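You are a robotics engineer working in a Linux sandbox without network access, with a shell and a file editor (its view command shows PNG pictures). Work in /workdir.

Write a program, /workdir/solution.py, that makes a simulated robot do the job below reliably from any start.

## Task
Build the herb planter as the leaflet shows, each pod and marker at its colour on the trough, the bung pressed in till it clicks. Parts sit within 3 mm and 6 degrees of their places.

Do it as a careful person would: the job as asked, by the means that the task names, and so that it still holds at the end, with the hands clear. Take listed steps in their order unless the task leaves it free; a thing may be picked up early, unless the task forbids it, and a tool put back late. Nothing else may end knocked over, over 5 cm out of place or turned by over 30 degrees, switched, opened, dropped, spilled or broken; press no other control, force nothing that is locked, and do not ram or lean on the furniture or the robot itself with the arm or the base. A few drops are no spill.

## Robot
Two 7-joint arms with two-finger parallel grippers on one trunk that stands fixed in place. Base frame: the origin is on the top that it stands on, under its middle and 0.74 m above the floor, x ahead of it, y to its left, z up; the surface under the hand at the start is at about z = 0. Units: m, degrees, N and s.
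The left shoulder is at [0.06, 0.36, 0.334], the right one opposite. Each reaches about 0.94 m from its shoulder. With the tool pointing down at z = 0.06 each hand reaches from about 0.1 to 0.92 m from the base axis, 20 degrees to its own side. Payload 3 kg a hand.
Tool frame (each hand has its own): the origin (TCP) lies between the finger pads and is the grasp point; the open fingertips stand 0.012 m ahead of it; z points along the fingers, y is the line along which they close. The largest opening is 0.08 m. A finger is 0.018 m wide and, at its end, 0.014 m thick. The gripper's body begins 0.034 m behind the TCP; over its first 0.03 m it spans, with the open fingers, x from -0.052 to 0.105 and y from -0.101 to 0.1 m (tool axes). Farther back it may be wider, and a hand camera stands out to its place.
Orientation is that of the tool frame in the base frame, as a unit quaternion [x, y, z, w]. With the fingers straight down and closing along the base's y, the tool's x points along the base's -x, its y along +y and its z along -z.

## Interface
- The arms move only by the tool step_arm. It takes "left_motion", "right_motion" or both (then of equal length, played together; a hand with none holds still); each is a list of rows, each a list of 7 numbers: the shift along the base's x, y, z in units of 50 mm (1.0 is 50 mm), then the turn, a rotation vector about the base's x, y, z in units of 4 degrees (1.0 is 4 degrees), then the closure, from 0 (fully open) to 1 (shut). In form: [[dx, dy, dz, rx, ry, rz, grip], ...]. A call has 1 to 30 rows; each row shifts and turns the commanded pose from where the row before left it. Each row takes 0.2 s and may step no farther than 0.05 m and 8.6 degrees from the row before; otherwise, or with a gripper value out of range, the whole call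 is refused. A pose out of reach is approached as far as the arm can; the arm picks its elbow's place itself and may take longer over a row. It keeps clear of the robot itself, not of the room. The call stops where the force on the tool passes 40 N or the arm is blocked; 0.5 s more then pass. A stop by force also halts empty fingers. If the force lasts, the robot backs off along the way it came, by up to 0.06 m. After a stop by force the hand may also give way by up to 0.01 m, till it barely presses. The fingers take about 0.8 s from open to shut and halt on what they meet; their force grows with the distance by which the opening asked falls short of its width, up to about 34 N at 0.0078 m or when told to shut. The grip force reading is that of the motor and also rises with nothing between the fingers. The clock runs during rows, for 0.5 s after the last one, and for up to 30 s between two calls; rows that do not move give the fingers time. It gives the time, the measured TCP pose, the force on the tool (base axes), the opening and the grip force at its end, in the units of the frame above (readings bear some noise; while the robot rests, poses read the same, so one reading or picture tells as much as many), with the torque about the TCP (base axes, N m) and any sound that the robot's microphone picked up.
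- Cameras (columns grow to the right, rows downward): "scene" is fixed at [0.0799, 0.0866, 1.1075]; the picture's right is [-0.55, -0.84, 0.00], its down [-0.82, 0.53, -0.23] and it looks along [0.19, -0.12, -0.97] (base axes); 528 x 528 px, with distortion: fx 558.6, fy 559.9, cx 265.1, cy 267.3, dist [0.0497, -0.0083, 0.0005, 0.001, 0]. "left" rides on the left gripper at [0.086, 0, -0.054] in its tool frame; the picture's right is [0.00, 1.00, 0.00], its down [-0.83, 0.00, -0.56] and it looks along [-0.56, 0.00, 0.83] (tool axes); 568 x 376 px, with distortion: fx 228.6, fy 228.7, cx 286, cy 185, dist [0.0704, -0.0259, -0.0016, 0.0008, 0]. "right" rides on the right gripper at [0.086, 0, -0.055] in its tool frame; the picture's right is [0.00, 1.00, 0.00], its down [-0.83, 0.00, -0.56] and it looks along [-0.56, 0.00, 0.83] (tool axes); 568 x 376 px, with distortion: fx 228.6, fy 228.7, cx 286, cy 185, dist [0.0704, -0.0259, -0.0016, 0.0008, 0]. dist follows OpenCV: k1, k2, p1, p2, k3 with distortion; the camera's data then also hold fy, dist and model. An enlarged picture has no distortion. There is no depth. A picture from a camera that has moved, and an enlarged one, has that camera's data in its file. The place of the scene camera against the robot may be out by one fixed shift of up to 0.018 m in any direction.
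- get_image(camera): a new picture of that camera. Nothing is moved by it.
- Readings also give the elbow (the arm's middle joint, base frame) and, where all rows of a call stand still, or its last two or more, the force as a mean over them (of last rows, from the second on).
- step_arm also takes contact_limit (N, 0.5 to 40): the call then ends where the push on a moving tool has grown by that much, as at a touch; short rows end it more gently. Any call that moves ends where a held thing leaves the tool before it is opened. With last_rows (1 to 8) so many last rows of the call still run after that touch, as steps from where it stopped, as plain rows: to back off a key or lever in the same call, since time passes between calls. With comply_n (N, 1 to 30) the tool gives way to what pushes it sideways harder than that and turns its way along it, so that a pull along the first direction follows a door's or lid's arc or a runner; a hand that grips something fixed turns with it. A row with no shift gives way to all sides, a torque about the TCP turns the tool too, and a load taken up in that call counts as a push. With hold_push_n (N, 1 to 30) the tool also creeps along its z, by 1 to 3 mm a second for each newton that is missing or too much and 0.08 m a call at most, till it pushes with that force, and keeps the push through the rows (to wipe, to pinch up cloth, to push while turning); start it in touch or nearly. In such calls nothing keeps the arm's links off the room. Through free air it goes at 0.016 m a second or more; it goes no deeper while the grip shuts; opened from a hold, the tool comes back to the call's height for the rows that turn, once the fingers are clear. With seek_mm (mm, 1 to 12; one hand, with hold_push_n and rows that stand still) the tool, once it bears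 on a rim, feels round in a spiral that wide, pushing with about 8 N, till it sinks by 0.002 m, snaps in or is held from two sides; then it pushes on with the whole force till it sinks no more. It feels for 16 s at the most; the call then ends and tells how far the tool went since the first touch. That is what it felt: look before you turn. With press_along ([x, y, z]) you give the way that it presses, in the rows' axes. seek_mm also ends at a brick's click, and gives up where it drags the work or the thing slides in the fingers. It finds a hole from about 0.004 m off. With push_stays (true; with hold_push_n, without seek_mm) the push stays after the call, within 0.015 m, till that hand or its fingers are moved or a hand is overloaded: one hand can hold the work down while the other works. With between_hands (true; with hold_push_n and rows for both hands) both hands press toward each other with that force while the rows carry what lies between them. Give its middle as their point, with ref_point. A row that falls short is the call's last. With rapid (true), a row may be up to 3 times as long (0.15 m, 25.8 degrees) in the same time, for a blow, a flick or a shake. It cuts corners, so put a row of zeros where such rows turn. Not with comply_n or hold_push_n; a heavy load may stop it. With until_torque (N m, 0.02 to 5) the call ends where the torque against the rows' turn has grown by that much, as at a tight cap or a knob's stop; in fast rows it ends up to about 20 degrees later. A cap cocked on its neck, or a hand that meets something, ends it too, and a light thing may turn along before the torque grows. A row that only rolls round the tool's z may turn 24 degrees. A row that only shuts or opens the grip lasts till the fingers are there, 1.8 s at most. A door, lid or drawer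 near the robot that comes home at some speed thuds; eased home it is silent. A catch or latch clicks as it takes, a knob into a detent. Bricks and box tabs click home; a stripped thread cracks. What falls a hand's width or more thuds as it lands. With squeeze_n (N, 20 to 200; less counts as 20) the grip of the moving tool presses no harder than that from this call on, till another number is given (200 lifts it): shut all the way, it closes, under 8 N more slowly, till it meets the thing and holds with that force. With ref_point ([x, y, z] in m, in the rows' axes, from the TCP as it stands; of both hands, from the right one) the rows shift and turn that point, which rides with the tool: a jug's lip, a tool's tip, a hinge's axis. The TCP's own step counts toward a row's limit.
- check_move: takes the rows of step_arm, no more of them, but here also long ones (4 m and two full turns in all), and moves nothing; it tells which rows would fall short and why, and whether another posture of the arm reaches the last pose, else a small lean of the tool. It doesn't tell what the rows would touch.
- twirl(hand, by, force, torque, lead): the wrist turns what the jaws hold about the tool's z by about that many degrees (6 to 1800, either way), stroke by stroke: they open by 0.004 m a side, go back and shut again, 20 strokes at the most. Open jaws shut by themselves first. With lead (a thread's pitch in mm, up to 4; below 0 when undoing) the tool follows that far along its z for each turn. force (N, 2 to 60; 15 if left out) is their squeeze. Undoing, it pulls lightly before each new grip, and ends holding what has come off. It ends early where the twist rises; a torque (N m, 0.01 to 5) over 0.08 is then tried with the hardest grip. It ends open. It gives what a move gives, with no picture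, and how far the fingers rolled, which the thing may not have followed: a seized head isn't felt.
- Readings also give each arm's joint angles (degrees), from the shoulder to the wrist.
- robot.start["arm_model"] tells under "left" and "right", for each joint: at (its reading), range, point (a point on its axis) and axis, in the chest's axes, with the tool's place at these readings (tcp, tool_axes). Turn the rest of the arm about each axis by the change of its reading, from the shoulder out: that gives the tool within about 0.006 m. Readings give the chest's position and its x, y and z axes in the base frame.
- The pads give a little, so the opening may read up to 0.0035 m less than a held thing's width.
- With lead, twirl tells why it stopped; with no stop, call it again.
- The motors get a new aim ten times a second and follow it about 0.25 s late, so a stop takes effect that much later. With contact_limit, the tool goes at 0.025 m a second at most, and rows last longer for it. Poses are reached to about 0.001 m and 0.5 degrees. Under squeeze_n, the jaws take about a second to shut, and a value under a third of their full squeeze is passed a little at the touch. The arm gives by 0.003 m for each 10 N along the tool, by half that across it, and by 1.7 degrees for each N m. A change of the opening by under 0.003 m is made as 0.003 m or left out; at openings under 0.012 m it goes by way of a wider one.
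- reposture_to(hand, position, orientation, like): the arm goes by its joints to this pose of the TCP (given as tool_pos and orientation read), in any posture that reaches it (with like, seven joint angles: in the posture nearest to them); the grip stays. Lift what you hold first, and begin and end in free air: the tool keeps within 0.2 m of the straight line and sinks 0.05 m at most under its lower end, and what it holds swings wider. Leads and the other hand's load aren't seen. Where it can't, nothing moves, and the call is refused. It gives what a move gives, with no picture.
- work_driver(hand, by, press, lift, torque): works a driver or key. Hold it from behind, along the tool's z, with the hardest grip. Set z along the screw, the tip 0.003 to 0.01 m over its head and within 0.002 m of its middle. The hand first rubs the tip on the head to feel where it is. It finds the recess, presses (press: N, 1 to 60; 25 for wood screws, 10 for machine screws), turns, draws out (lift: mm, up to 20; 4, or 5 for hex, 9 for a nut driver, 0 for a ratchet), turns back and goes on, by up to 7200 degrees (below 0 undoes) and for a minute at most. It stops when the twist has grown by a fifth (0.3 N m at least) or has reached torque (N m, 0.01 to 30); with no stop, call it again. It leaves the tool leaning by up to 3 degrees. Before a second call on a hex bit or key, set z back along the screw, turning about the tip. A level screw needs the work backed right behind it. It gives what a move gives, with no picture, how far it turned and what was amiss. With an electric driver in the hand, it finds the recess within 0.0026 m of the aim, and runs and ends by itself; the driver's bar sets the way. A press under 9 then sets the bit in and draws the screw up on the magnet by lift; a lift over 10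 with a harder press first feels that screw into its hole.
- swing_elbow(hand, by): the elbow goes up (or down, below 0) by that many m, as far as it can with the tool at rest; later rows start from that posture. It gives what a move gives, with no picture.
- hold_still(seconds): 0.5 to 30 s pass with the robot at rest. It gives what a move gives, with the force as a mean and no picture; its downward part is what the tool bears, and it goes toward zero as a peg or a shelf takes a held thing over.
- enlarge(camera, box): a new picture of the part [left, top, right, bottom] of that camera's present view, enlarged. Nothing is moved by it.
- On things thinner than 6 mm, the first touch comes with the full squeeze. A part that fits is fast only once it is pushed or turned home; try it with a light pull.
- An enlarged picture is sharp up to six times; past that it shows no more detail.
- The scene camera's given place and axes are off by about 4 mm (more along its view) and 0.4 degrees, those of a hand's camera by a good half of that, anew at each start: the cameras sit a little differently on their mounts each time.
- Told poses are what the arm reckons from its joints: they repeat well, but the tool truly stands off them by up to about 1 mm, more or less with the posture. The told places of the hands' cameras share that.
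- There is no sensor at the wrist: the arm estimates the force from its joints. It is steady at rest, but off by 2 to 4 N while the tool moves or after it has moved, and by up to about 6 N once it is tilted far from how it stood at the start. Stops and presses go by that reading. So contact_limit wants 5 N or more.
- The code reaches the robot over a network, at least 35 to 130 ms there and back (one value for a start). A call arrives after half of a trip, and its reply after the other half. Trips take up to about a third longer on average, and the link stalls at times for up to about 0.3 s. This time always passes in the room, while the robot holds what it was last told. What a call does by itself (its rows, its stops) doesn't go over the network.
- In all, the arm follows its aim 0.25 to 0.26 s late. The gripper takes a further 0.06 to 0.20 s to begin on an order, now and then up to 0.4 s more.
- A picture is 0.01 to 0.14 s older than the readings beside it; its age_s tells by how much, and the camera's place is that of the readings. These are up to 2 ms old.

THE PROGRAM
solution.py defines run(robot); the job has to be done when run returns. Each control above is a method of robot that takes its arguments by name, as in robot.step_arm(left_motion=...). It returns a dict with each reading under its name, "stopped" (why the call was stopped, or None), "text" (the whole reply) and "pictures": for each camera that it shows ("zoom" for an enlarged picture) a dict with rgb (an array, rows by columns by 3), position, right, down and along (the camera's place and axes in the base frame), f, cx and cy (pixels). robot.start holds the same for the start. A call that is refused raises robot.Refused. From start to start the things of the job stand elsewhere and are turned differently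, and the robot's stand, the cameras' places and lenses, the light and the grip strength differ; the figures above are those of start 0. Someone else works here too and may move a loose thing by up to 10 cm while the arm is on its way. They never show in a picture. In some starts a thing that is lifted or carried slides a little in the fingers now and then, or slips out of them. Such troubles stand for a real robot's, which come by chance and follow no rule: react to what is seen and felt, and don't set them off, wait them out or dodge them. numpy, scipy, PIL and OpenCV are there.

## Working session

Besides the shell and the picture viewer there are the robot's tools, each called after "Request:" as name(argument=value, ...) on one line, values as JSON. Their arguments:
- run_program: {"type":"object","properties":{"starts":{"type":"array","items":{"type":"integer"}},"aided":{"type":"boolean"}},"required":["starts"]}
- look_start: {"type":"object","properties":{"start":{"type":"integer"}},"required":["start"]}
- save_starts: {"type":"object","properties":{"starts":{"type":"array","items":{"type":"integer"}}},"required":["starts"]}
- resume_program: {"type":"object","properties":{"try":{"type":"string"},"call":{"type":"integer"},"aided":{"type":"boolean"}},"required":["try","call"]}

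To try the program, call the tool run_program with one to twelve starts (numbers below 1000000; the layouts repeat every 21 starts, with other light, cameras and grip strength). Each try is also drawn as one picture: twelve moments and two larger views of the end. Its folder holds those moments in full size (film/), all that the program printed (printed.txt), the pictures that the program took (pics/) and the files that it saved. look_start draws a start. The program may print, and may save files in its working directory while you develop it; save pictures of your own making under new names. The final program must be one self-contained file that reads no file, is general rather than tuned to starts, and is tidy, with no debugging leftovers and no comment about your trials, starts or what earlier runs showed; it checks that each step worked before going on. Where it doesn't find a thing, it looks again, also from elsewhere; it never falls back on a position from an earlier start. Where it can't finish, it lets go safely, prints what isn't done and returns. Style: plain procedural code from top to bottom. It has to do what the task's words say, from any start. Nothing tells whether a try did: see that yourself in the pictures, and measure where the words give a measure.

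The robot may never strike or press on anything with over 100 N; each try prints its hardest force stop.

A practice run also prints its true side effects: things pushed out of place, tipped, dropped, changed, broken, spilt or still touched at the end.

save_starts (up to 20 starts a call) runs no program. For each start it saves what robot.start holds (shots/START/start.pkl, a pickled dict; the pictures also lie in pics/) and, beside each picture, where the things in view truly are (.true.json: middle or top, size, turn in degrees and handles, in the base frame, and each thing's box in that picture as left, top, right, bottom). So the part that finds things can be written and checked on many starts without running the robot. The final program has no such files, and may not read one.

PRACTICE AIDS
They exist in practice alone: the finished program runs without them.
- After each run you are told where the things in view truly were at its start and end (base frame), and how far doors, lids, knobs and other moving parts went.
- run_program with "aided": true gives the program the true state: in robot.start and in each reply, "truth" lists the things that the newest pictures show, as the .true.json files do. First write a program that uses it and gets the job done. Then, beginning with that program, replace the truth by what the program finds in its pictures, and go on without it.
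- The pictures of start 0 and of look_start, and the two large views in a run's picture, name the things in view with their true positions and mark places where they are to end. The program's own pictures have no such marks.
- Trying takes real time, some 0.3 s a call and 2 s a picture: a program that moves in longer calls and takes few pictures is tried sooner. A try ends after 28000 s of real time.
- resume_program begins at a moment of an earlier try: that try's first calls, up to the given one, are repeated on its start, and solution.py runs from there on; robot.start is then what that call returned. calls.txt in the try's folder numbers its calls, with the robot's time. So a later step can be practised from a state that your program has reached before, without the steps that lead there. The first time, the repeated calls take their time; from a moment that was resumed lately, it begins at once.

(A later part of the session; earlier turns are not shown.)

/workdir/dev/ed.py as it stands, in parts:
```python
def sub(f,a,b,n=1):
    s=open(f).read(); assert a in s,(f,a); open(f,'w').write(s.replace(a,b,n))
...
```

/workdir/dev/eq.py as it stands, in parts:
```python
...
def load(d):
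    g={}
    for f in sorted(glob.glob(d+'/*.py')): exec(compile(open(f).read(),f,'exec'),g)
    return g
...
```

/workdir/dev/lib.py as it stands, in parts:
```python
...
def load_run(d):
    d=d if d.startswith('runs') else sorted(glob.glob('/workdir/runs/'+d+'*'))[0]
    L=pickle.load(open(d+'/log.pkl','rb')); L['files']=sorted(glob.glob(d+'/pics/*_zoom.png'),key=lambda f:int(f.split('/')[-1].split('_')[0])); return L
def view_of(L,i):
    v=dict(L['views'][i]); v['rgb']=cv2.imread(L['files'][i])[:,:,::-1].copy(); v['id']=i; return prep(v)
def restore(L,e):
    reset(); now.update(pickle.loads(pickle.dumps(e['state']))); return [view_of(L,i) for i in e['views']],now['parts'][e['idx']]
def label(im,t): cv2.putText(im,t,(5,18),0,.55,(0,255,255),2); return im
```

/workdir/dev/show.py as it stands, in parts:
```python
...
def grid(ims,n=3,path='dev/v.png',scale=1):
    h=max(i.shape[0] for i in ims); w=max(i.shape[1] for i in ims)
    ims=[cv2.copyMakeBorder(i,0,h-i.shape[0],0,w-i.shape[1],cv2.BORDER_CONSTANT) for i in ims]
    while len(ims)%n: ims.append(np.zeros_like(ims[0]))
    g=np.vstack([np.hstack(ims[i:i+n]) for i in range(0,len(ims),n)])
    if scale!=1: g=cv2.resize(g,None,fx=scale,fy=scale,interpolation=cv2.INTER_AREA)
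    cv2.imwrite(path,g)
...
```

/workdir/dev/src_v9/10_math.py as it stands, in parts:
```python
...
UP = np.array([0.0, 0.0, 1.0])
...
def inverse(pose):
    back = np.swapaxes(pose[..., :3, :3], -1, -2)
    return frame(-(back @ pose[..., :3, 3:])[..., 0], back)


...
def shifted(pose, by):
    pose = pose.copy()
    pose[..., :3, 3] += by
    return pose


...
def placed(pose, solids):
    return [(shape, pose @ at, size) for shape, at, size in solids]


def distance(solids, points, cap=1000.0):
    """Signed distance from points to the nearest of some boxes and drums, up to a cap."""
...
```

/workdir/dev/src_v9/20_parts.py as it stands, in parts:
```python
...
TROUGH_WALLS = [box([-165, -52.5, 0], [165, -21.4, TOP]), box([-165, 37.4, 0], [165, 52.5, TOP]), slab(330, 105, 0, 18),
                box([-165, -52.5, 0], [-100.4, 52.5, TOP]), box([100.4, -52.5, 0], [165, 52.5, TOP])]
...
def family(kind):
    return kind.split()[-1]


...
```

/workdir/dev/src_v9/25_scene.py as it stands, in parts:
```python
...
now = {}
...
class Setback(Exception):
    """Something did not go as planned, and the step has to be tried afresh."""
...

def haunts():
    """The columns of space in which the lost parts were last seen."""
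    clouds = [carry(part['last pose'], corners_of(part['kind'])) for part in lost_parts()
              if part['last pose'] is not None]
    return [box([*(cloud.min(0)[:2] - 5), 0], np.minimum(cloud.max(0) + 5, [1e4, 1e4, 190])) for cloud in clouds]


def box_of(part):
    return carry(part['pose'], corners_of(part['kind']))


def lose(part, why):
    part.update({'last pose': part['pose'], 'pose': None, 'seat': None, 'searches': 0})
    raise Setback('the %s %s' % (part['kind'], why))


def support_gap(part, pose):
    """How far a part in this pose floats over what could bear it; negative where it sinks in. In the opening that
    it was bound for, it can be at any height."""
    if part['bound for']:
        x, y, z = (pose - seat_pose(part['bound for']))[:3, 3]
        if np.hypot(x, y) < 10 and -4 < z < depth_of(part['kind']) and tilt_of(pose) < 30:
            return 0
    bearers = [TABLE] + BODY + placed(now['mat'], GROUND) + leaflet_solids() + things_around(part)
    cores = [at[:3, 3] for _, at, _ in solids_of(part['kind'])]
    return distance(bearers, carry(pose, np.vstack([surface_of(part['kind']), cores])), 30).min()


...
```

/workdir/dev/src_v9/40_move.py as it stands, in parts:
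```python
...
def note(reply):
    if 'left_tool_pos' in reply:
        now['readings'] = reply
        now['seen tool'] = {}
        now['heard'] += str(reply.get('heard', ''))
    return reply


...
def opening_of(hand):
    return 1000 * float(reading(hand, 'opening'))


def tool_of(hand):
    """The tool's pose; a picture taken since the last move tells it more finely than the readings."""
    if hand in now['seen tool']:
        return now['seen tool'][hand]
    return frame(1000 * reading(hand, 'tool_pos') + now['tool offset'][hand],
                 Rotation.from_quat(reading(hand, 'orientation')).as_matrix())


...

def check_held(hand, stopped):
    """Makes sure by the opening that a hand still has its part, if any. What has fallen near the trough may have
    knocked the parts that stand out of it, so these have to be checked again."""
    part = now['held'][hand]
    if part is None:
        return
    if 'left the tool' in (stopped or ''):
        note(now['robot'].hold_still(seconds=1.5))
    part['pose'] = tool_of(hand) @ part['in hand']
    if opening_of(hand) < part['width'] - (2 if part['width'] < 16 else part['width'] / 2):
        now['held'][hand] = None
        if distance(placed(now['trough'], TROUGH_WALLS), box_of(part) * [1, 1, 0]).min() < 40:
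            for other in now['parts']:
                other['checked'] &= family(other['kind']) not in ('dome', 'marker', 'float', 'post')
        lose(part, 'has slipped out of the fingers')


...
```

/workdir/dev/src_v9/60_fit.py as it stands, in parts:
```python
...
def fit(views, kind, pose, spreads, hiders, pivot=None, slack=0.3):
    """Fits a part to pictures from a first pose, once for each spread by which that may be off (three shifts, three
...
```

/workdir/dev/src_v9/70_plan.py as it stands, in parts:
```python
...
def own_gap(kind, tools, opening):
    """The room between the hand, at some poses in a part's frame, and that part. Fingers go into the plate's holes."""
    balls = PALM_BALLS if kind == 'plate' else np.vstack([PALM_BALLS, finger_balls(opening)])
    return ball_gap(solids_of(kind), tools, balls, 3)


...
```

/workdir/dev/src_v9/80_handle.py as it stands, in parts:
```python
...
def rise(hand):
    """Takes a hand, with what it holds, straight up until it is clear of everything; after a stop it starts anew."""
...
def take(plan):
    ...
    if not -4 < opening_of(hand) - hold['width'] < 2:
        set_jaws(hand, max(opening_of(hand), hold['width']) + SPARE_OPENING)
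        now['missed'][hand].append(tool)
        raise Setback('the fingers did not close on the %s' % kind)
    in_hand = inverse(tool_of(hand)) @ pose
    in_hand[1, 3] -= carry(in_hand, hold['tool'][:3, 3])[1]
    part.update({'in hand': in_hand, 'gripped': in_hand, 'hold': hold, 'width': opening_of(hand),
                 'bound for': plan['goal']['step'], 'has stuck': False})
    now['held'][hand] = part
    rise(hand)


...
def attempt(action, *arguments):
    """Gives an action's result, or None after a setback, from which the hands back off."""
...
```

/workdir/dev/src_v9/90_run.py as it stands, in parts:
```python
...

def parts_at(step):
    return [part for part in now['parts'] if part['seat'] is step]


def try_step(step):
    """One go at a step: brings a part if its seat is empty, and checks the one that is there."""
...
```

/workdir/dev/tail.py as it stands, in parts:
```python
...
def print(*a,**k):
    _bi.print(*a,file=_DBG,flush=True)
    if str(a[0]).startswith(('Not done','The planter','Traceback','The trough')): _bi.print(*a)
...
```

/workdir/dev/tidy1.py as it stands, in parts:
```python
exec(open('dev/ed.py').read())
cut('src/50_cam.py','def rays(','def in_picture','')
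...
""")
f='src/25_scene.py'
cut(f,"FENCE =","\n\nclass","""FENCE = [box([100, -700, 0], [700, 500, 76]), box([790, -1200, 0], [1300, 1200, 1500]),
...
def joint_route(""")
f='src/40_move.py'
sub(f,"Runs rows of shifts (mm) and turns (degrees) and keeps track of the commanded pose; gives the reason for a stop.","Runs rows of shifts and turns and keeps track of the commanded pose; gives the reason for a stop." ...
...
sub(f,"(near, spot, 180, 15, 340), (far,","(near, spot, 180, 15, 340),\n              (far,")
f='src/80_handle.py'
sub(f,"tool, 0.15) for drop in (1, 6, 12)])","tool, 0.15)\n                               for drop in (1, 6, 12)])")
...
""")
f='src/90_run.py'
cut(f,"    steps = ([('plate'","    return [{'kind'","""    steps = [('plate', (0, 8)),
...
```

View /workdir/dev/v.png

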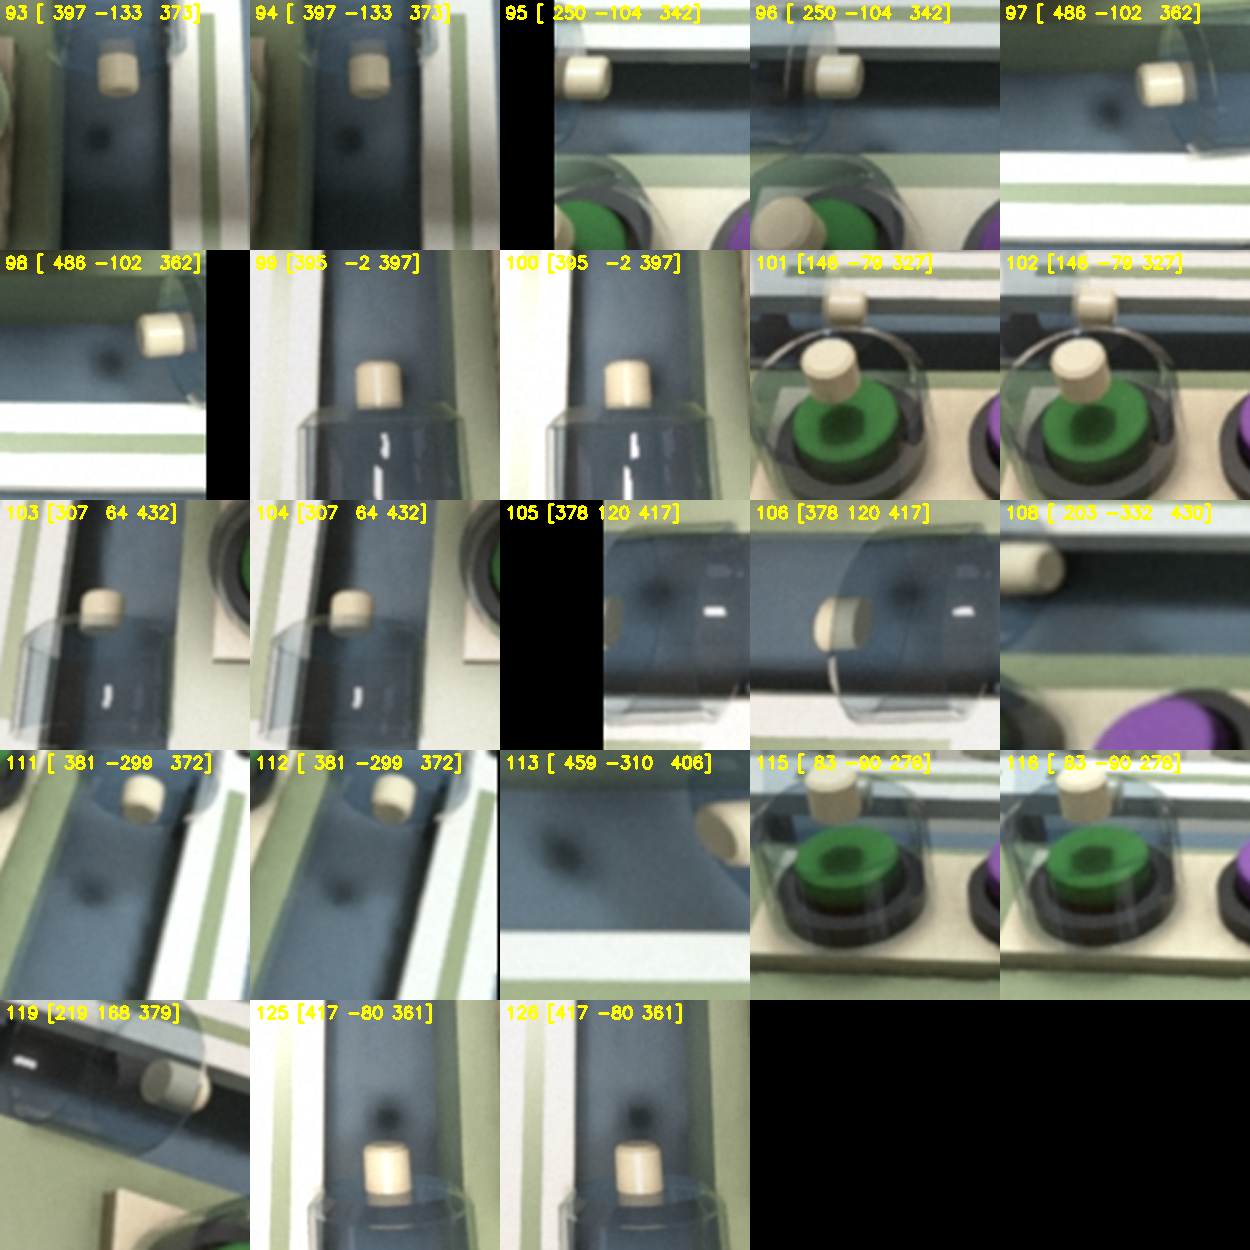

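```bash
cd /workdir && cat src/70_plan.py
```

```text
# ---------------------------------------------------------------- choosing how to hold a part

# For each kind: the point between the pads, the width there, how far ahead of the TCP it lies, and a cost.
GRIPS = {
    'plate': [((x, 0, 8), 23.2, 6, 0) for x in (-33, 33)],
    'basket': [((0, 0, 51), 52, 9.5, 0), ((0, 0, 35), 41, 4, 4), ((0, 0, 12), 36.5, 4, 12)],
    'pod': [((0, 0, 57), 34.6, 8.5, 0), ((0, 0, 48), 34.6, 4, 3), ((0, 0, 14), 30, 4, 12)],
    'dome': [((0, 0, 48), 16, 7, 0), ((0, 0, 22), 59, 4, 5)],
    'marker': [((0, 0, 36), 34, 3, 0), ((0, 0, 25), 34, 3, 8)],
    'bung': [((0, 0, 15), 27.5, 6, 0), ((0, 0, 4), 21.2, 8, 10)],
    'tube': [((0, 0, z), 19.6, 3, cost) for z, cost in ((74, 0), (42, 12), (12, 14))],
    'float': [((0, 0, 93), 12.5, 5, 0), ((0, 0, 50), 5, 5, 14), ((0, 0, 11), 13, 5, 12)],
    'post': [((0, 0, z), 14, 4, cost) for z, cost in ((145, 0), (100, 1), (55, 12), (15, 14))],
    'bar': [((x, 0, 6.5), 32, 6, 0) for x in (-120, 120)],
}
SPARE_OPENING = 10.0
STEEPEST = 61.0
EASY, HARD = 12, 36
HEIGHTS = np.array([0, 6, 14, 25, 40, 55, 70, 85, 100, 120, 145, 175, 210.0])


def turns_of(kind):
    """The turns about its axis after which a part is the same as before."""
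    return frame(axes=rot(2, np.arange(0, 360, 15) if is_round(kind) else [0]))


def own_gap(kind, tools, opening):
    """The room between the hand, at some poses in a part's frame, and that part. Fingers go into the plate's holes."""
    balls = PALM_BALLS if kind == 'plate' else np.vstack([PALM_BALLS, finger_balls(opening)])
    return ball_gap(solids_of(kind), tools, balls, 3)


@lru_cache(None)
def holds_of(kind):
    """The ways to hold a part: the tool's pose in the part's frame, the width and a cost."""
    holds = []
    tilts = {'plate': [0], 'bar': [0, -10, 10, -20, 20]}.get(kind, np.arange(-180, 180, 7.5))
    for point, width, depth, cost in GRIPS[family(kind)]:
        for spin in [0] if is_round(kind) else [0, 180] if kind == 'bar' else [90, 270]:
            for tilt in tilts:
                for side, ahead in [(side, ahead) for side in (0, -5, 5) for ahead in {depth, (depth + 11) / 2, 11}]:
                    axes = rot(2, spin) @ rot(1, tilt) @ DOWN
                    tool = frame(point - axes @ [side, 0, ahead], axes)
                    blind = kind == 'bar' and point[0] * axes[0, 0] < 0
                    if not blind and own_gap(kind, tool, width + 7) > 2:
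                        holds.append({'tool': tool, 'width': width, 'leeway': max(0, 6 - ahead),
                                      'cost': cost + abs(side) / 2.5 + (ahead - depth) / 2})
    return holds


def tight_holds(part):
    """For a round part that stands too near to something for the usual holds: the roomiest of many random ones."""
    kind, solids, chance = part['kind'], solids_around(part), np.random.default_rng(3)
    point, width, depth, _ = GRIPS[family(kind)][0]
    low, high = np.array([-360, -14, -180, -6, depth]), np.array([360, 14, 180, 6, 12])
    trials = chance.uniform(low, high, (40000, 5))
    for scatter in (1, 0.6, 0.4, 0.2):
        spin, roll, tilt, side, ahead = trials.T[..., None]
        axes = (rot(2, spin) @ rot(0, roll) @ rot(1, tilt) @ DOWN)[:, 0]
        holds = frame(point - side * axes[:, :, 0] - ahead * axes[:, :, 2], axes)
        usable = lean_cost(part['pose'] @ holds) < np.inf
        trials, holds, tools = trials[usable], holds[usable], part['pose'] @ holds[usable]
        room = np.min([ball_gap(solids, tools, PALM_BALLS, 10) - 2.4, ball_gap(BODY, tools, HULL_BALLS) - 26,
                       3 * ball_gap(solids, tools, finger_balls(width + SPARE_OPENING), 4) - 2,
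                       3 * own_gap(kind, holds, width + 8) - 2], 0)
        costs = np.abs(trials[:, 1]) / 5 + np.maximum(0, 6 - room)
        best = np.argsort(costs)[:300]
        changes = scatter * chance.normal(0, [6, 3, 5, 2, 1], (15, len(best), 5))
        trials = np.clip(trials[best] + changes, low, high).reshape(-1, 5)
    return [{'tool': holds[k], 'width': width, 'leeway': 0, 'cost': costs[k]} for k in best if room[k] > 0]


def lean_cost(tools):
    """Low for a hand that points down and closes level; infinite where it leans too far."""
    lean, slope = angle(tools[..., :3, 2], -UP), np.abs(90 - angle(tools[..., :3, 1], UP))
    return np.where((lean < STEEPEST) & (slope < 27), lean / 10 + (lean / 35) ** 2 + slope / 4, np.inf)


def approaches(part, poses, hold, opening, costs, watch):
    """The free ways of the hand down to a part in one of these poses, with the points to watch in view. Each is a
    cost, the part's pose, and the tool's poses at the part and above it."""
    kind, solids = part['kind'], solids_around(part)
    balls = np.vstack([PALM_BALLS, finger_balls(opening)])
    wanted = np.where(balls[:, 2] < -33, 12, np.where(balls[:, 2] > 5, 1.5, 4.5))
    loaded = np.vstack([balls, load_balls(kind, inverse(hold['tool']))])
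    costs = costs + lean_cost(poses @ hold['tool'])
    poses, costs = poses[costs < np.inf], costs[costs < np.inf]
    if not len(poses):
        return []
    tools, found = poses @ hold['tool'], []
    free = (ball_gap(solids, tools, balls, 3) > 0.4) & (ball_gap(BODY, tools, finger_balls(opening)) > 20)
    for pose, cost in zip(poses[free], costs[free]):
        tool = pose @ hold['tool']
        path = np.array([shifted(tool, height * unit(UP - tool[2, 1] * tool[:3, 1])) for height in HEIGHTS])
        gaps = distance(solids, carry(path, loaded[:, :3]), 45) - loaded[:, 3]
        above = (gaps.min(1) > 17) & ((carry(path, loaded[:, :3])[..., 2] - loaded[:, 3]).min(1) > 94)
        above &= own_gap(kind, inverse(pose) @ path, opening) >= 3
        above &= HEIGHTS >= 40
        top = above.argmax()
        gaps = gaps[:top + 1, :len(balls)].min(0)
        if not above.any() or (gaps < wanted / 5).any() or own_gap(kind, inverse(pose) @ path, opening).min() < 0.2:
            continue
        eyes = (path[[3, top]] @ MOUNT['left'])[:, :3, 3]
        unseen = np.mean([hidden(solids, eye, carry(pose, watch)) for eye in eyes])
        cramped = np.maximum(0, 1 - gaps / wanted).max()
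        found.append((cost + 10 * cramped ** 2 + 16 * unseen ** 2, pose, tool, path[top]))
    return found


def stance(hand, part, ways, near):
    """Of some ways down to a part, the one that an arm takes best from a posture; None if it can take none."""
    ways = [(cost + np.sum(miss_cost(hand, np.array([tool, top]))), pose, tool, top) for cost, pose, tool, top in ways]
    options = [(way, postures(hand, way[3], np.arange(-197.0, 108, 6))) for way in ways]
    options = [(way, joints) for way, found in options for joints in found[joint_room(found) > 6]]
    if not options:
        return None
    joints = np.array([joints for _, joints in options])
    costs = [way[0] for way, _ in options] + posture_cost(hand, joints) + np.abs(joints - near).max(1) / 70
    order = np.argsort(costs)[:150]
    solids, best = solids_around(part), None
    for k in order[arm_gap(hand, joints[order], solids, REST) > 13][:16]:
        if best and costs[k] >= best['cost']:
            break
        _, pose, tool, top = options[k][0]
        track = follow(hand, joints[k], [shifted(top, (tool - top)[:3, 3] * share) for share in (1 / 3, 2 / 3, 1)])
        if track is not None and arm_gap(hand, track, solids, REST).min() > 10:
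            cost = costs[k] + max(0, posture_cost(hand, track[-1]) - posture_cost(hand, joints[k]))
            cost += max(0, 35 - self_gap(hand, track, REST).min()) / 5
            if best is None or cost < best['cost']:
                best = {'cost': cost, 'pose': pose, 'tool': tool, 'top': top, 'joints': joints[k]}
    return best


def ways_to_take(part, hold):
    poses, watch = part['pose'] @ turns_of(part['kind']), surface_of(part['kind'])[::37]
    return approaches(part, poses, hold, hold['width'] + SPARE_OPENING, np.zeros(len(poses)), watch)


def ways_to_put(part, hold, goal):
    """Where the fingers would be in the way at its seat, a part may be let go short of it."""
    opening, ways = hold['width'] + SPARE_OPENING, []
    shorts = [short for short in (0, 2.5, 6, 12) if short < depth_of(part['kind']) / 3] if goal['step'] else [0]
    for short in shorts:
        poses = shifted(goal['poses'], short * UP)
        found = approaches(part, poses, hold, opening, goal['costs'] + 1.5 * short, goal['watch'])
        ways += found
        if len(found) > len(goal['poses']) // 3:
            break
    return ways


def cheapest(plans):
    return min(filter(None, plans), key=lambda plan: plan['cost'], default=None)


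def plan_move(part, goal, holds=None):
    """The best hand, hold and stance for taking a part so that it can be put at its goal; None if there is none."""
    starts = part['pose'] @ turns_of(part['kind'])
    holds = holds_of(part['kind']) if holds is None else holds
    bounds = [hold['cost'] + lean_cost(starts @ hold['tool']).min()
              + np.min(goal['costs'] + lean_cost(goal['poses'] @ hold['tool']), initial=np.inf) for hold in holds]
    plans = []
    for k in np.argsort(bounds):
        if bounds[k] == np.inf or len(plans) > 5 or (plans and bounds[k] + 7 > min(plan['cost'] for plan in plans)):
            break
        takes = ways_to_take(part, holds[k])
        puts = takes and ways_to_put(part, holds[k], goal)
        for hand in HANDS if puts else []:
            taking = stance(hand, part, takes, joints_of(hand))
            putting = taking and stance(hand, part, puts, taking['joints'])
            if putting:
                cost = holds[k]['cost'] + taking['cost'] + putting['cost']
                plans.append(dict(taking, part=part, hand=hand, hold=holds[k], goal=goal, cost=cost))
    return cheapest(plans)


def seat_goal(part, step):
    """A part's seat on the trough as a goal. Flat parts keep the way they face, where they can, unless the seat is
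    only a spare one."""
    kind, around = part['kind'], np.radians(np.arange(0, 360, 30))
    watch = np.stack([14 * np.cos(around), 14 * np.sin(around), np.full(12, depth_of(kind) + 2)], 1)
    any_way = is_round(kind) or step['spare']
    poses = seat_pose(step) @ frame(axes=rot(2, np.arange(0, 360, 15 if any_way else 180)))
    costs = 6.0 * (poses[:, :3, 0] @ part['pose'][:3, 0] < -0.5) * (not any_way) + EASY * step['spare']
    return {'step': step, 'poses': poses, 'costs': costs, 'watch': watch}


def free_spots(part, count):
    """Places on the mat or the table, well away from other things, where a part can be set down."""
    spots = [(u, v, MAT_TOP) for u in range(-360, 341, 20) for v in range(-100, 121, 20)]
    spots = carry(now['mat'], spots + [(u, v, 0) for u in range(-200, 321, 20) for v in (-185, -205)])
    room = distance(BODY + now['fixtures'][1:] + things_around(part), spots + 15 * UP, 110)
    merit = room - np.linalg.norm(spots - part['pose'][:3, 3], axis=1) / 12 - np.maximum(0, 260 - spots[:, 0]) / 5
    merit[room < span_of(part['kind']) / 2 + 15] = -np.inf
    chosen = []
    while len(chosen) < count and merit.max() > -np.inf:
        chosen.append(spots[merit.argmax()])
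        merit[np.linalg.norm(spots - chosen[-1], axis=1) < 70] = -np.inf
    return chosen


@lru_cache(None)
def handy_holds(kind, tilt):
    """A few holds by which a part that rests alone at a tilt can be taken and turned toward upright."""
    slant = tilt - min(tilt / 2, 45)
    holds = sorted(holds_of(kind), key=lambda hold: abs(angle(hold['tool'][:3, 2], -UP) - slant) / 3 + hold['cost'])
    alone = {'kind': kind, 'pose': resting(kind, tilt, 0, [500, 1000, 0])}
    return list(islice((hold for hold in holds if ways_to_take(alone, hold)), 4))


def handiness(part, tilt, yaw, spot):
    """The cost of taking a part again after it has been left on a spot."""
    before, part['pose'] = part['pose'], resting(part['kind'], tilt, yaw, spot)
    ways = [way for hold in handy_holds(part['kind'], tilt) for way in ways_to_take(part, hold)]
    stances = [stance(hand, part, ways, FOLDED) for hand in HANDS]
    part['pose'] = before
    return min([chosen['cost'] for chosen in stances if chosen] + [60]) + tilt / 8


def spot_goal(part, tilt):
    """Free spots as a goal, with a part resting there at a tilt or, if it is squat, so near it that it settles."""
    kind, poses, costs = part['kind'], [], []
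    offs = [0] if span_of(kind) > 70 else [0, -10, 10, 24] if tilt else [0, 10]
    yaws, options = range(0, 360, 30), []
    for spot in free_spots(part, 4):
        alike = is_round(kind) and tilt % 180 == 0 and handiness(part, tilt, 0, spot)
        options += [(alike or handiness(part, tilt, yaw, spot), yaw, spot) for yaw in yaws]
    for cost, yaw, spot in sorted(options, key=lambda option: option[0])[:24]:
        for off in [off for off in offs if nearest_rest(kind, tilt + off) == tilt]:
            for spin in (90, 270) if is_round(kind) and tilt + off else (0,):
                poses.append(resting(kind, tilt + off, yaw, spot) @ frame(axes=rot(2, spin)))
                costs.append(cost + abs(off) / 4)
    return {'step': None, 'poses': np.reshape(poses, (-1, 4, 4)), 'costs': np.array(costs),
            'watch': middle_of(kind)[None]}


def resting_goals(part, tilt):
    """Where a part can be left for a while at a tilt. A marker stands only in a hole; those of the posts are free."""
    if family(part['kind']) == 'marker' and not tilt:
        return [seat_goal(part, {'kind': part['kind'], 'place': place, 'spare': True}) for place in POST_PLACES]
    return [spot_goal(part, tilt)]


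def plan_to_spot(part):
    """A move after which a part lies better: nearer to upright, or in a roomier place. The more often it has been
    shifted, the less another move is worth that leaves its tilt as it is."""
    kind, tilt_now = part['kind'], tilt_of(part['pose'])
    goals = [(tilt, goal) for tilt in RESTS[family(kind)] if tilt < tilt_now + 12 for goal in resting_goals(part, tilt)]
    plans = [(tilt, plan_move(part, goal)) for tilt, goal in goals]
    if is_round(kind) and not any(plan for _, plan in plans):
        plans = [(tilt, plan_move(part, goal, tight_holds(part))) for tilt, goal in goals[-1:]]
    plans = [(tilt, dict(plan, cost=plan['cost'] + 15 * part['shifts'] * (tilt > tilt_now - 12)))
             for tilt, plan in plans if plan]
    return min(plans, key=lambda entry: entry[1]['cost'] + entry[0] / 4)[1] if plans else None


def plan_to_clear(part, step):
    """A move that takes away the loose neighbour which keeps the hands from a part."""
    loose = [other for other in now['parts']
             if other is not part and other['pose'] is not None and other['seat'] is None]
    for other in sorted(loose, key=lambda other: np.linalg.norm((other['pose'] - part['pose'])[:2, 3]))[:4]:
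        pose, other['pose'] = other['pose'], None
        helps = plan_move(part, seat_goal(part, step)) or plan_to_spot(part)
        other['pose'] = pose
        plan = helps and plan_to_spot(other)
        if plan:
            return plan
    return None


def plan_step(step, parts):
    """The next move for a step: of one of these parts to its seat, or, where that is hard, one that prepares for it."""
    parts, best = sorted(parts, key=lambda part: -part['pose'][0, 3]), None
    for part in parts:
        if best is None or best['cost'] > EASY:
            best = cheapest([best, plan_move(part, seat_goal(part, step))])
    if best is None or best['cost'] > HARD:
        best = cheapest([best] + [plan_to_spot(part) for part in parts])
    return best or cheapest(plan_to_clear(part, step) for part in parts)
```

```bash
cd /workdir && grep -n "post" runs/060_start158/debug.txt | cut -c1-200 | head -20; n=$(grep -n "== post" runs/060_start158/debug.txt | tail -1 | cut -d: -f1); sed -n "$n,\$p" runs/060_start158/debug.txt | cut -c1-220 | head -30; grep -h -c "slipped out" runs/0[4-6]*/debug.txt | paste -sd' '; grep -h "slipped out" runs/0[3-6]*/debug.txt | sort | uniq -c
```

```text
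3:[  19   2]    reposture True [-16.  -1.  84. 126. -11.  50.  75.] [ 27.  -0.  41. 126. -13.  51.  76.]
5:    plate 0.72 | basket 0.53 | basket 0.50 | basket 0.50 t25 | green pod 0.50 | purple pod 0.62 | yellow pod 0.65 | dome 0.65 | dome 0.61 | dome 0.54 | green marker 0.70 | purple marker 0.63 | yello
163:[ 663 108]    reposture False [ -24.  -27.   52.  156. -150.  -23.    1.] [ 44.  18.  30. 131. -53.  39. -65.]
164:[ 666 108]    reposture False [ -24.  -27.   52.  156. -150.  -23.    1.] [  17.   -4.   35.  144. -100.    9.  -34.]
210:[ 846 133] == post: left cost 8 lean 0 yaw 113 at [413. 155.  11.   0.   8.]  (1s)
221:[ 892 140] == post: left cost 4 lean 0 yaw 147 at [410. 219.  11.   0.  12.]  (0s)
224:Setback: the post has slipped out of the fingers.
225:[ 912 142] search post [411.93 219.73 100.4 ]
226:[ 930 148]   examine post [414. 224.  13.   1. -62.] 0.35 -> False
228:[1115 178] search post [411.93 219.73 100.4 ]
229:[1158 184]   examine post [ 428.  181.   12.   10. -165.] 0.31 -> False
231:[1182 186]    reposture True [ 30. -25. -80. 110.   0. 105. -30.] [ 23. -18. -27. 126. -16.  87. -83.]
235:Setback: the post is nowhere to be seen.
236:[1334 214] search post [411.93 219.73 100.4 ]
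238:Setback: the post is nowhere to be seen.
239:Setback: the post is nowhere to be seen.
240:Setback: the post is nowhere to be seen.
241:Setback: the post is nowhere to be seen.
242:Setback: the post is nowhere to be seen.
243:Setback: the post is nowhere to be seen.
[ 892 140] == post: left cost 4 lean 0 yaw 147 at [410. 219.  11.   0.  12.]  (0s)
[ 898 141]    refit 0.43 (was 0.87) [ 2.03  0.04 -1.53] tilt 0.0 free 0.43/0.5
[ 902 142]    refit 0.49 (was 0.87) [-0.19  0.03  0.32] tilt 0.0 free 0.48/0.2
Setback: the post has slipped out of the fingers.
[ 912 142] search post [411.93 219.73 100.4 ]
[ 930 148]   examine post [414. 224.  13.   1. -62.] 0.35 -> False
[1115 178]   found False
[1115 178] search post [411.93 219.73 100.4 ]
[1158 184]   examine post [ 428.  181.   12.   10. -165.] 0.31 -> False
[1182 186]      stopped: stopped (left hand): the held thing left the tool {'heard': 'thud', 'stopped (left hand)': 'the held thing left the tool; the commanded pose is now the measured one'}
[1182 186]    reposture True [ 30. -25. -80. 110.   0. 105. -30.] [ 23. -18. -27. 126. -16.  87. -83.]
[1184 186]      stopped: None {'heard': 'thud, thud'}
[1186 188]    margins [] own -2
[1334 214]   found False
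Setback: the post is nowhere to be seen.
[1334 214] search post [411.93 219.73 100.4 ]
[1536 248]   found False
Setback: the post is nowhere to be seen.
Setback: the post is nowhere to be seen.
Setback: the post is nowhere to be seen.
Setback: the post is nowhere to be seen.
Setback: the post is nowhere to be seen.
Setback: the post is nowhere to be seen.
Setback: the post is nowhere to be seen.
Setback: the post is nowhere to be seen.
Setback: the post is nowhere to be seen.
Setback: the post is nowhere to be seen.
Setback: the post is nowhere to be seen.
Setback: the post is nowhere to be seen.
Setback: the post is nowhere to be seen.
0 0 0 0 0 0 0 0 0 0 0 4 0 0 0 0 0 1 0 2 0 1 0 0 0 0 0 0 1 0 1 0 0 0 0 2
      4 Setback: the bar has slipped out of the fingers.
      8 Setback: the basket has slipped out of the fingers.
      3 Setback: the bung has slipped out of the fingers.
      6 Setback: the dome has slipped out of the fingers.
      2 Setback: the green marker has slipped out of the fingers.
      1 Setback: the plate has slipped out of the fingers.
      1 Setback: the post has slipped out of the fingers.
      2 Setback: the tube has slipped out of the fingers.
      1 Setback: the yellow marker has slipped out of the fingers.
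```

```bash
cd /workdir && export OMP_NUM_THREADS=1 OPENBLAS_NUM_THREADS=1 && cat src/32_clear.py | sed -n 1,75p && cat > dev/t158.py <<'EOF'
exec(open('dev/lib.py').read())
L=load_run('runs/060_start158')
e=[e for e in L['fits'] if e['tag']=='refit' and e['views'][-1]==141][0]
restore(L,e)
for n,t,_ in L['events']:
    if n==142: print([l for l in t.split('\n') if l.startswith(('t:','left_tool_pos','left_opening','left_gripper','left_contact','stopped'))])
ims=[label(view_of(L,i)['rgb'][::-1,::-1,::-1].copy(),str(i)) for i in (142,143,144,150)]
grid(ims,2)
EOF
python3 dev/t158.py
```

```text
# ---------------------------------------------------------------- keeping clear

MARGIN = 14

# Balls (x, y, z, radius) that fill the right arm's links, in the frames of link_frames. The left arm mirrors it.
LINK_BALLS = [
    [(0, 0, -170, 83), (0, 0, -130, 62), (0, -35, -65, 62), (0, -65, 0, 64), (0, 0, 0, 64), (0, 65, 0, 64)],
    [(0, 35, 65, 62), (0, 0, 125, 62), (0, 0, 185, 62), (20, 0, 240, 62), (55, 35, 285, 58), (82, 55, 316, 60)],
    [(0, -55, 0, 60), (-40, -35, 40, 58), (-82, 0, 100, 60), (-82, 0, 160, 60)],
    [(0, 45, -180, 48), (0, 80, -130, 35), (0, 88, -80, 38), (0, 82, 0, 52), (0, 30, 0, 54)],
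    [(0, 0, 0, 52), (-10, -22, 0, 44), (-44, 0, 0, 48), (-88, 0, -35, 48), (-88, 0, 10, 48), (-88, 0, 55, 46)],
    [(0, 0, -135, 46), (0, -70, -125, 28), (0, 60, -112, 14), (0, 88, -105, 16)],
]
BALL_LINK = np.concatenate([[link] * len(balls) for link, balls in enumerate(LINK_BALLS)])
BALL_RADII = np.concatenate(LINK_BALLS)[:, 3]
PALM_BALLS = np.array(
    [(x, y, -42, 8) for x in (-12, 0, 12) for y in np.linspace(-92, 92, 19)]
    + [(0, y, z, 21) for z in (-60, -82) for y in np.linspace(-81, 81, 11)]
    + [(x, y, -50, 6) for x in (-47, -36) for y in (-11, 0, 11)]
    + [(-41, y, z, 14) for y in (-5, 5) for z in (-62, -76)]
    + [(92, -8, -66, 20), (92, 8, -66, 20), (35, 0, -90, 9), (50, 0, -84, 9), (65, 0, -78, 9)], float)
FINGER_BALLS = np.array(
    [(x, y, 9, 3) for x in (-4, 0, 4) for y in (3, 7, 11.5)]
    + [(x, y, z, 3) for x in (-6.5, 0, 6.5) for y in (3, 11.5) for z in (6, 0, -5)]
    + [(x, y, z, 4) for x in (-7, 0, 7) for y, z in ((15, -12), (21, -20), (22, -28))]
    + [(x, y, z, 4) for x in (-7, 7) for y, z in ((12, -13), (17, -24))], float)
HULL_BALLS = np.array([(0, y, z, 25) for z in (-57, -84) for y in np.linspace(-78, 78, 5)]
                      + [(92, 0, -66, 26), (-41, 0, -62, 18)]
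                      + [(0, y, z, 11) for y in (-22, 22) for z in (2, -22)], float)


def finger_balls(opening):
    one = FINGER_BALLS + [0, opening / 2, 0, 0]
    return np.vstack([one, one * [1, -1, 1, 1]])


def ball_gap(solids, poses, balls, cap=40):
    """For each pose, the room between the balls that ride on it and the solids."""
    gaps = distance(solids, carry(poses, balls[:, :3]), cap + balls[:, 3].max()) - balls[:, 3]
    return np.minimum(gaps.min(-1), cap)


def arm_balls(hand, joints):
    frames, mirror = link_frames(hand, joints), [1, SIGNS[hand][0], 1]
    centres = [carry(at, np.array(balls, float)[:, :3] * mirror) for at, balls in zip(frames, LINK_BALLS)]
    return np.concatenate(centres, -2), frames[-1]


def pair_gap(centres, radii, others, other_radii):
    apart = np.linalg.norm(centres[..., :, None, :] - others[..., None, :, :], axis=-1)
    return (apart - radii[:, None] - other_radii).min((-1, -2))


def self_gap(hand, joints, other_joints, load=None):
    """For each posture, the room between the arm and the rest of the robot, less what the robot insists on."""
    centres, tools = arm_balls(hand, joints)
    others, other_tool = arm_balls(OTHER[hand], other_joints)
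    others = np.vstack([others, carry(other_tool, HULL_BALLS[:, :3])])
    other_radii = np.concatenate([BALL_RADII, HULL_BALLS[:, 3] + 25])
    hull = HULL_BALLS if load is None else np.vstack([HULL_BALLS, load[::max(1, len(load) // 24)]])
    ends = np.concatenate([centres[:, BALL_LINK > 2], carry(tools, hull[:, :3])], 1)
    end_radii = np.concatenate([BALL_RADII[BALL_LINK > 2], hull[:, 3]])
    middle = (BALL_LINK == 1) | (BALL_LINK == 2)
    trunk = np.arange(len(BALL_LINK)) < 8
    return np.min([(distance(BODY, ends, 140) - end_radii).min(-1) - 4, pair_gap(ends, end_radii, others, other_radii),
                   pair_gap(centres[:, middle], BALL_RADII[middle], others, other_radii) - 15,
                   pair_gap(ends, end_radii, centres[:, trunk], BALL_RADII[trunk])], 0) - 12


def link_gap(hand, joints, solids):
    """For each posture, the room between the arm's moving links and some solids."""
    moving = BALL_LINK > 0
    return (distance(solids, arm_balls(hand, joints)[0][:, moving], 110) - BALL_RADII[moving]).min(-1)


['t: 906.0', 'left_tool_pos: [0.4128, 0.2194, 0.1592]', 'left_contact_force: [0.9, 0.5, 3.3]', 'left_opening: 0.024', 'left_gripper_force: 0.0']
['t: 908.5', 'left_tool_pos: [0.4128, 0.2194, 0.1592]', 'left_contact_force: [1.0, 0.4, 3.5]', 'left_opening: 0.0138', 'left_gripper_force: 21.4']
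['t: 910.5', 'left_tool_pos: [0.4128, 0.2194, 0.1592]', 'left_contact_force: [1.1, 0.5, 3.5]', 'left_opening: 0.0138', 'left_gripper_force: 21.2']
['t: 912.9', 'left_tool_pos: [0.4131, 0.2201, 0.2496]', 'left_contact_force: [0.5, 2.2, -0.8]', 'left_opening: 0.0066', 'left_gripper_force: 34.1']
['t: 914.7', 'left_tool_pos: [0.4117, 0.1818, 0.2924]', 'left_contact_force: [1.3, 3.1, 0.2]', 'left_opening: 0.0066', 'left_gripper_force: 33.7']
['t: 915.4', 'left_tool_pos: [0.4121, 0.182, 0.2929]', 'left_contact_force: [1.2, 2.0, -0.3]', 'left_opening: 0.0066', 'left_gripper_force: 33.9']
```

View /workdir/dev/v.png

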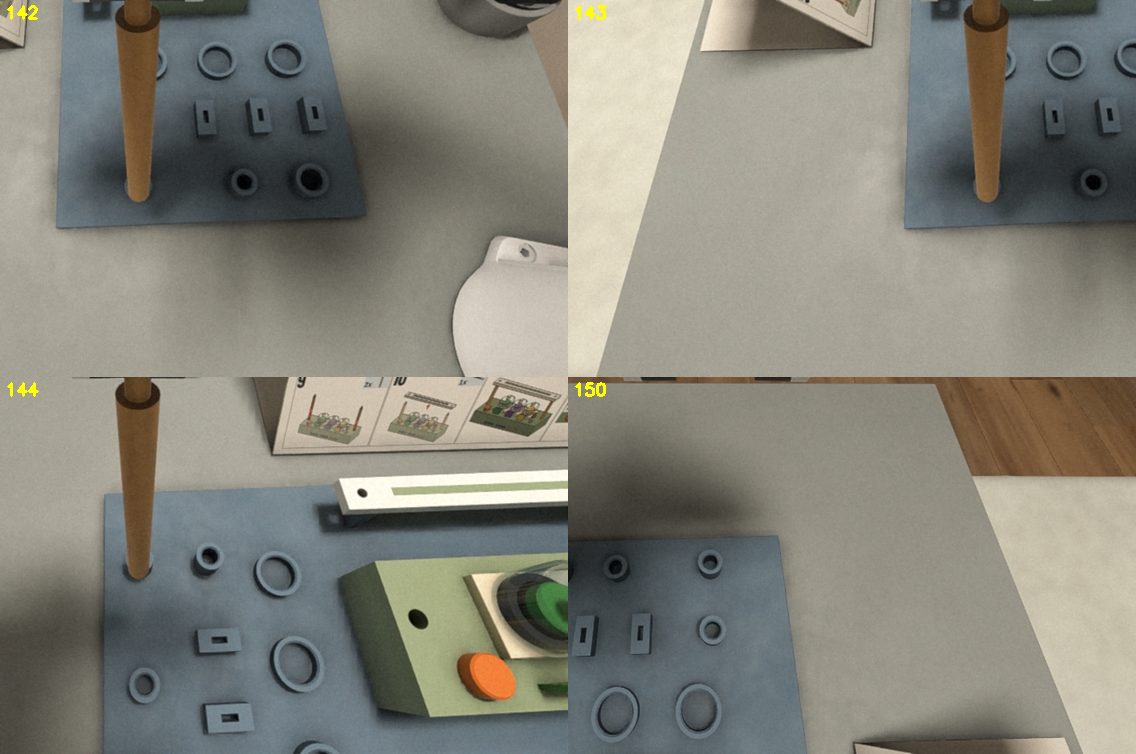

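```bash
cd /workdir && export OMP_NUM_THREADS=1 OPENBLAS_NUM_THREADS=1 && cat > dev/t158b.py <<'EOF'
exec(open('dev/lib.py').read())
L=load_run('runs/060_start158')
e=[e for e in L['fits'] if e['tag']=='refit' and e['views'][-1]==141][0]
restore(L,e)
p=[p for p in L['end']['parts'] if p['kind']=='post' and p['pose'] is None][0]
print(p['in hand'],p['width'])
V=[view_of(L,i) for i in (142,143)]
for v in V: v['opening']=6.6
tool=V[0]['tool']
for d in range(10,42,4):
    s,pose,seen=fit(V,'post',shifted(tool@p['in hand'],-d*UP),[[2,0.6,2,0.6,0.5,0.6]],[],tool,0.15)
    print(d,round(s,2),(pose-tool@p['in hand'])[:3,3],seen)
slid=inverse(tool)@shifted(np.array([tool@p['in hand']]*50),-np.arange(50.)[:,None]*UP)
print(own_gap('post',inverse(slid),6.6+3.5).round(1))
EOF
python3 dev/t158b.py; grep -n "def shifted" -A8 src/10_math.py; grep -n "def inverse" -A8 src/10_math.py;  grep -n "def frame" -A10 src/10_math.py
```

```text
[[ -1.    -0.     0.    -0.26]
 [ -0.     1.    -0.     0.31]
 [ -0.    -0.    -1.   148.75]
 [  0.     0.     0.     1.  ]] 13.799999999999999
10 0.68 [-0.38  4.86 -9.97] 112
14 0.68 [ -0.39   5.61 -13.13] 112
18 0.8 [ -0.43   9.3  -19.68] 120
22 0.84 [ -0.44   9.25 -21.89] 120
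26 0.85 [ -0.44   9.18 -24.23] 120
30 0.78 [ -0.44   9.11 -26.74] 124
34 0.74 [ -0.42   9.02 -29.62] 124
38 0.65 [ -0.49   8.9  -33.15] 132
[-2.  -2.  -1.9 -1.9 -1.9 -1.8 -1.8 -1.7 -1.8 -1.8 -1.9 -1.9 -1.9 -2.  -2.  -2.  -2.  -1.9 -1.9 -1.9 -1.5 -0.7  0.2  1.   1.   1.   1.1  1.1  1.3  1.7  2.1  2.3  2.7
  3.   3.   3.   3.   3.   3.   3.   3.   3.   3.   3.   3.   3.   3.   3.   3.   3. ]
58:def shifted(pose, by):
59-    pose = pose.copy()
60-    pose[..., :3, 3] += by
61-    return pose
62-
63-
64-def tip_onto(start, end):
65-    """The least rotation that takes one direction to another."""
66-    start, end = unit(start), unit(end)
40:def inverse(pose):
41-    back = np.swapaxes(pose[..., :3, :3], -1, -2)
42-    return frame(-(back @ pose[..., :3, 3:])[..., 0], back)
43-
44-
45-def trued(pose):
46-    """The same pose without the rounding errors that pile up in its axes."""
47-    return frame(pose[:3, 3], Rotation.from_matrix(pose[:3, :3]).as_matrix())
48-
32:def frame(place=(0, 0, 0), axes=np.eye(3)):
33-    """4 x 4 poses from places and axes."""
34-    place, axes = np.asarray(place, float), np.asarray(axes, float)
35-    pose = np.zeros(np.broadcast_shapes(place.shape[:-1], axes.shape[:-2]) + (4, 4))
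36-    pose[..., :3, :3], pose[..., :3, 3], pose[..., 3, 3] = axes, place, 1
37-    return pose
38-
39-
40-def inverse(pose):
41-    back = np.swapaxes(pose[..., :3, :3], -1, -2)
42-    return frame(-(back @ pose[..., :3, 3:])[..., 0], back)
```

```bash
cd /workdir && export OMP_NUM_THREADS=1 OPENBLAS_NUM_THREADS=1 && cat dev/ed.py && cat > /tmp/e1.py <<'EOF'
exec(open('dev/ed.py').read())
sub('src/40_move.py','''def check_held(hand, stopped):
    """Makes sure by the opening that a hand still has its part, if any. What has fallen near the trough may have
    knocked the parts that stand out of it, so these have to be checked again."""
    part = now['held'][hand]
    if part is None:
        return
    if 'left the tool' in (stopped or ''):
        note(now['robot'].hold_still(seconds=1.5))
    part['pose'] = tool_of(hand) @ part['in hand']
    if opening_of(hand) < part['width'] - (2 if part['width'] < 16 else part['width'] / 2):
        now['held'][hand] = None
        if distance(placed(now['trough'], TROUGH_WALLS), box_of(part) * [1, 1, 0]).min() < 40:
            for other in now['parts']:
                other['checked'] &= family(other['kind']) not in ('dome', 'marker', 'float', 'post')
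        lose(part, 'has slipped out of the fingers')
''','''def follow_slide(hand):
    """Reckons with a part that has slid down until the fingers have closed on a thinner piece of it."""
    part, tool = now['held'][hand], tool_of(hand)
    poses = shifted(np.tile(part['pose'], (60, 1, 1)), -np.arange(60.0)[:, None] * UP)
    pose = poses[np.argmax(own_gap(part['kind'], inverse(poses) @ tool, opening_of(hand) + 3.5) > 0)]
    in_hand = inverse(tool) @ pose
    part.update({'pose': pose, 'in hand': in_hand, 'gripped': in_hand, 'width': opening_of(hand)})
    raise Setback('the %s has slid down in the fingers' % part['kind'])


def check_held(hand, stopped):
    """Makes sure by the opening that a hand still has its part, if any. What has fallen near the trough may have
    knocked the parts that stand out of it, so these have to be checked again."""
    part = now['held'][hand]
    if part is None:
        return
    narrowest = part['width'] - (2 if part['width'] < 16 else part['width'] / 2)
    if 'left the tool' in (stopped or '') or opening_of(hand) < narrowest:
        note(now['robot'].hold_still(seconds=1.5))
    part['pose'] = tool_of(hand) @ part['in hand']
    if opening_of(hand) >= narrowest:
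        return
    if opening_of(hand) > 2:
        follow_slide(hand)
    now['held'][hand] = None
    if distance(placed(now['trough'], TROUGH_WALLS), box_of(part) * [1, 1, 0]).min() < 40:
        for other in now['parts']:
            other['checked'] &= family(other['kind']) not in ('dome', 'marker', 'float', 'post')
    lose(part, 'has slipped out of the fingers')
''')
sub('src/80_handle.py','''    now['held'][hand] = part
    rise(hand)
''','''    now['held'][hand] = part
    attempt(rise, hand)
''')
sub('src/25_scene.py','''    it was bound for, it can be at any height."""
    if part['bound for']:
''','''    it was bound for, it can be at any height, unless another one sits there by now."""
    if part['bound for'] and all(other is part for other in parts_at(part['bound for'])):
''')
sub('src/25_scene.py','''def haunts():''','''def parts_at(step):
    return [part for part in now['parts'] if part['seat'] is step]


def haunts():''')
sub('src/90_run.py','''def parts_at(step):
    return [part for part in now['parts'] if part['seat'] is step]


''','')
EOF
python3 /tmp/e1.py; grep -h "left_opening\|right_opening" /dev/null; python3 - <<'EOF'
import pickle,glob,re
# how the opening reads after real drops
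for d in sorted(glob.glob('/workdir/runs/0[3-6]*')):
    try: txt=open(d+'/debug.txt').read()
    except: continue
    if 'slipped out' not in txt: continue
    L=pickle.load(open(d+'/log.pkl','rb'))
    prev={}
    out=[]
    for n,t,_ in L['events']:
        f=dict(re.findall(r'^(\w+): (.*)$',t,re.M))
        for h in ('left','right'):
            if h+'_opening' not in f: continue
            o=1000*float(f[h+'_opening']); g=float(f[h+'_gripper_force'])
            if h in prev and prev[h][1]>15 and g>5 and o<prev[h][0]-2: out.append((f['t'],h[0],round(prev[h][0],1),round(o,1),'LEFT' if 'left the tool' in t else ''))
            prev[h]=(o,g)
    print(d[-12:],out)
EOF
```

```text
def sub(f,a,b,n=1):
    s=open(f).read(); assert a in s,(f,a); open(f,'w').write(s.replace(a,b,n))
def cut(f,a,b,new):
    s=open(f).read(); i=s.index(a); j=s.index(b,i) if b else len(s); open(f,'w').write(s[:i]+new+s[j:])
/030_start15 [('550.6', 'r', 15.1, 0.0, 'LEFT')]
/030_start18 []
s/030_start2 []
s/030_start7 []
/031_start16 [('681.6', 'l', 19.3, 0.0, 'LEFT')]
s/031_start2 []
/032_start21 [('883.1', 'l', 31.5, 0.0, 'LEFT'), ('926.7', 'l', 31.5, 0.0, 'LEFT')]
/032_start22 [('925.0', 'l', 31.7, 0.0, 'LEFT')]
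/033_start40 [('422.8', 'r', 14.8, 0.0, 'LEFT'), ('933.8', 'l', 31.6, 0.0, 'LEFT')]
/035_start56 []
/035_start59 []
/035_start60 []
/035_start71 [('743.4', 'l', 26.5, 0.0, 'LEFT')]
042_start121 []
057_start139 [('478.2', 'l', 15.1, 0.0, 'LEFT')]
057_start141 []
057_start143 [('692.5', 'l', 26.4, 0.0, 'LEFT')]
060_start155 []
060_start158 [('912.9', 'l', 13.8, 6.6, ''), ('1182.1', 'l', 6.6, 0.0, 'LEFT')]
060_start172 [('517.8', 'r', 15.0, 0.0, 'LEFT'), ('590.5', 'r', 15.0, 0.0, 'LEFT')]
```

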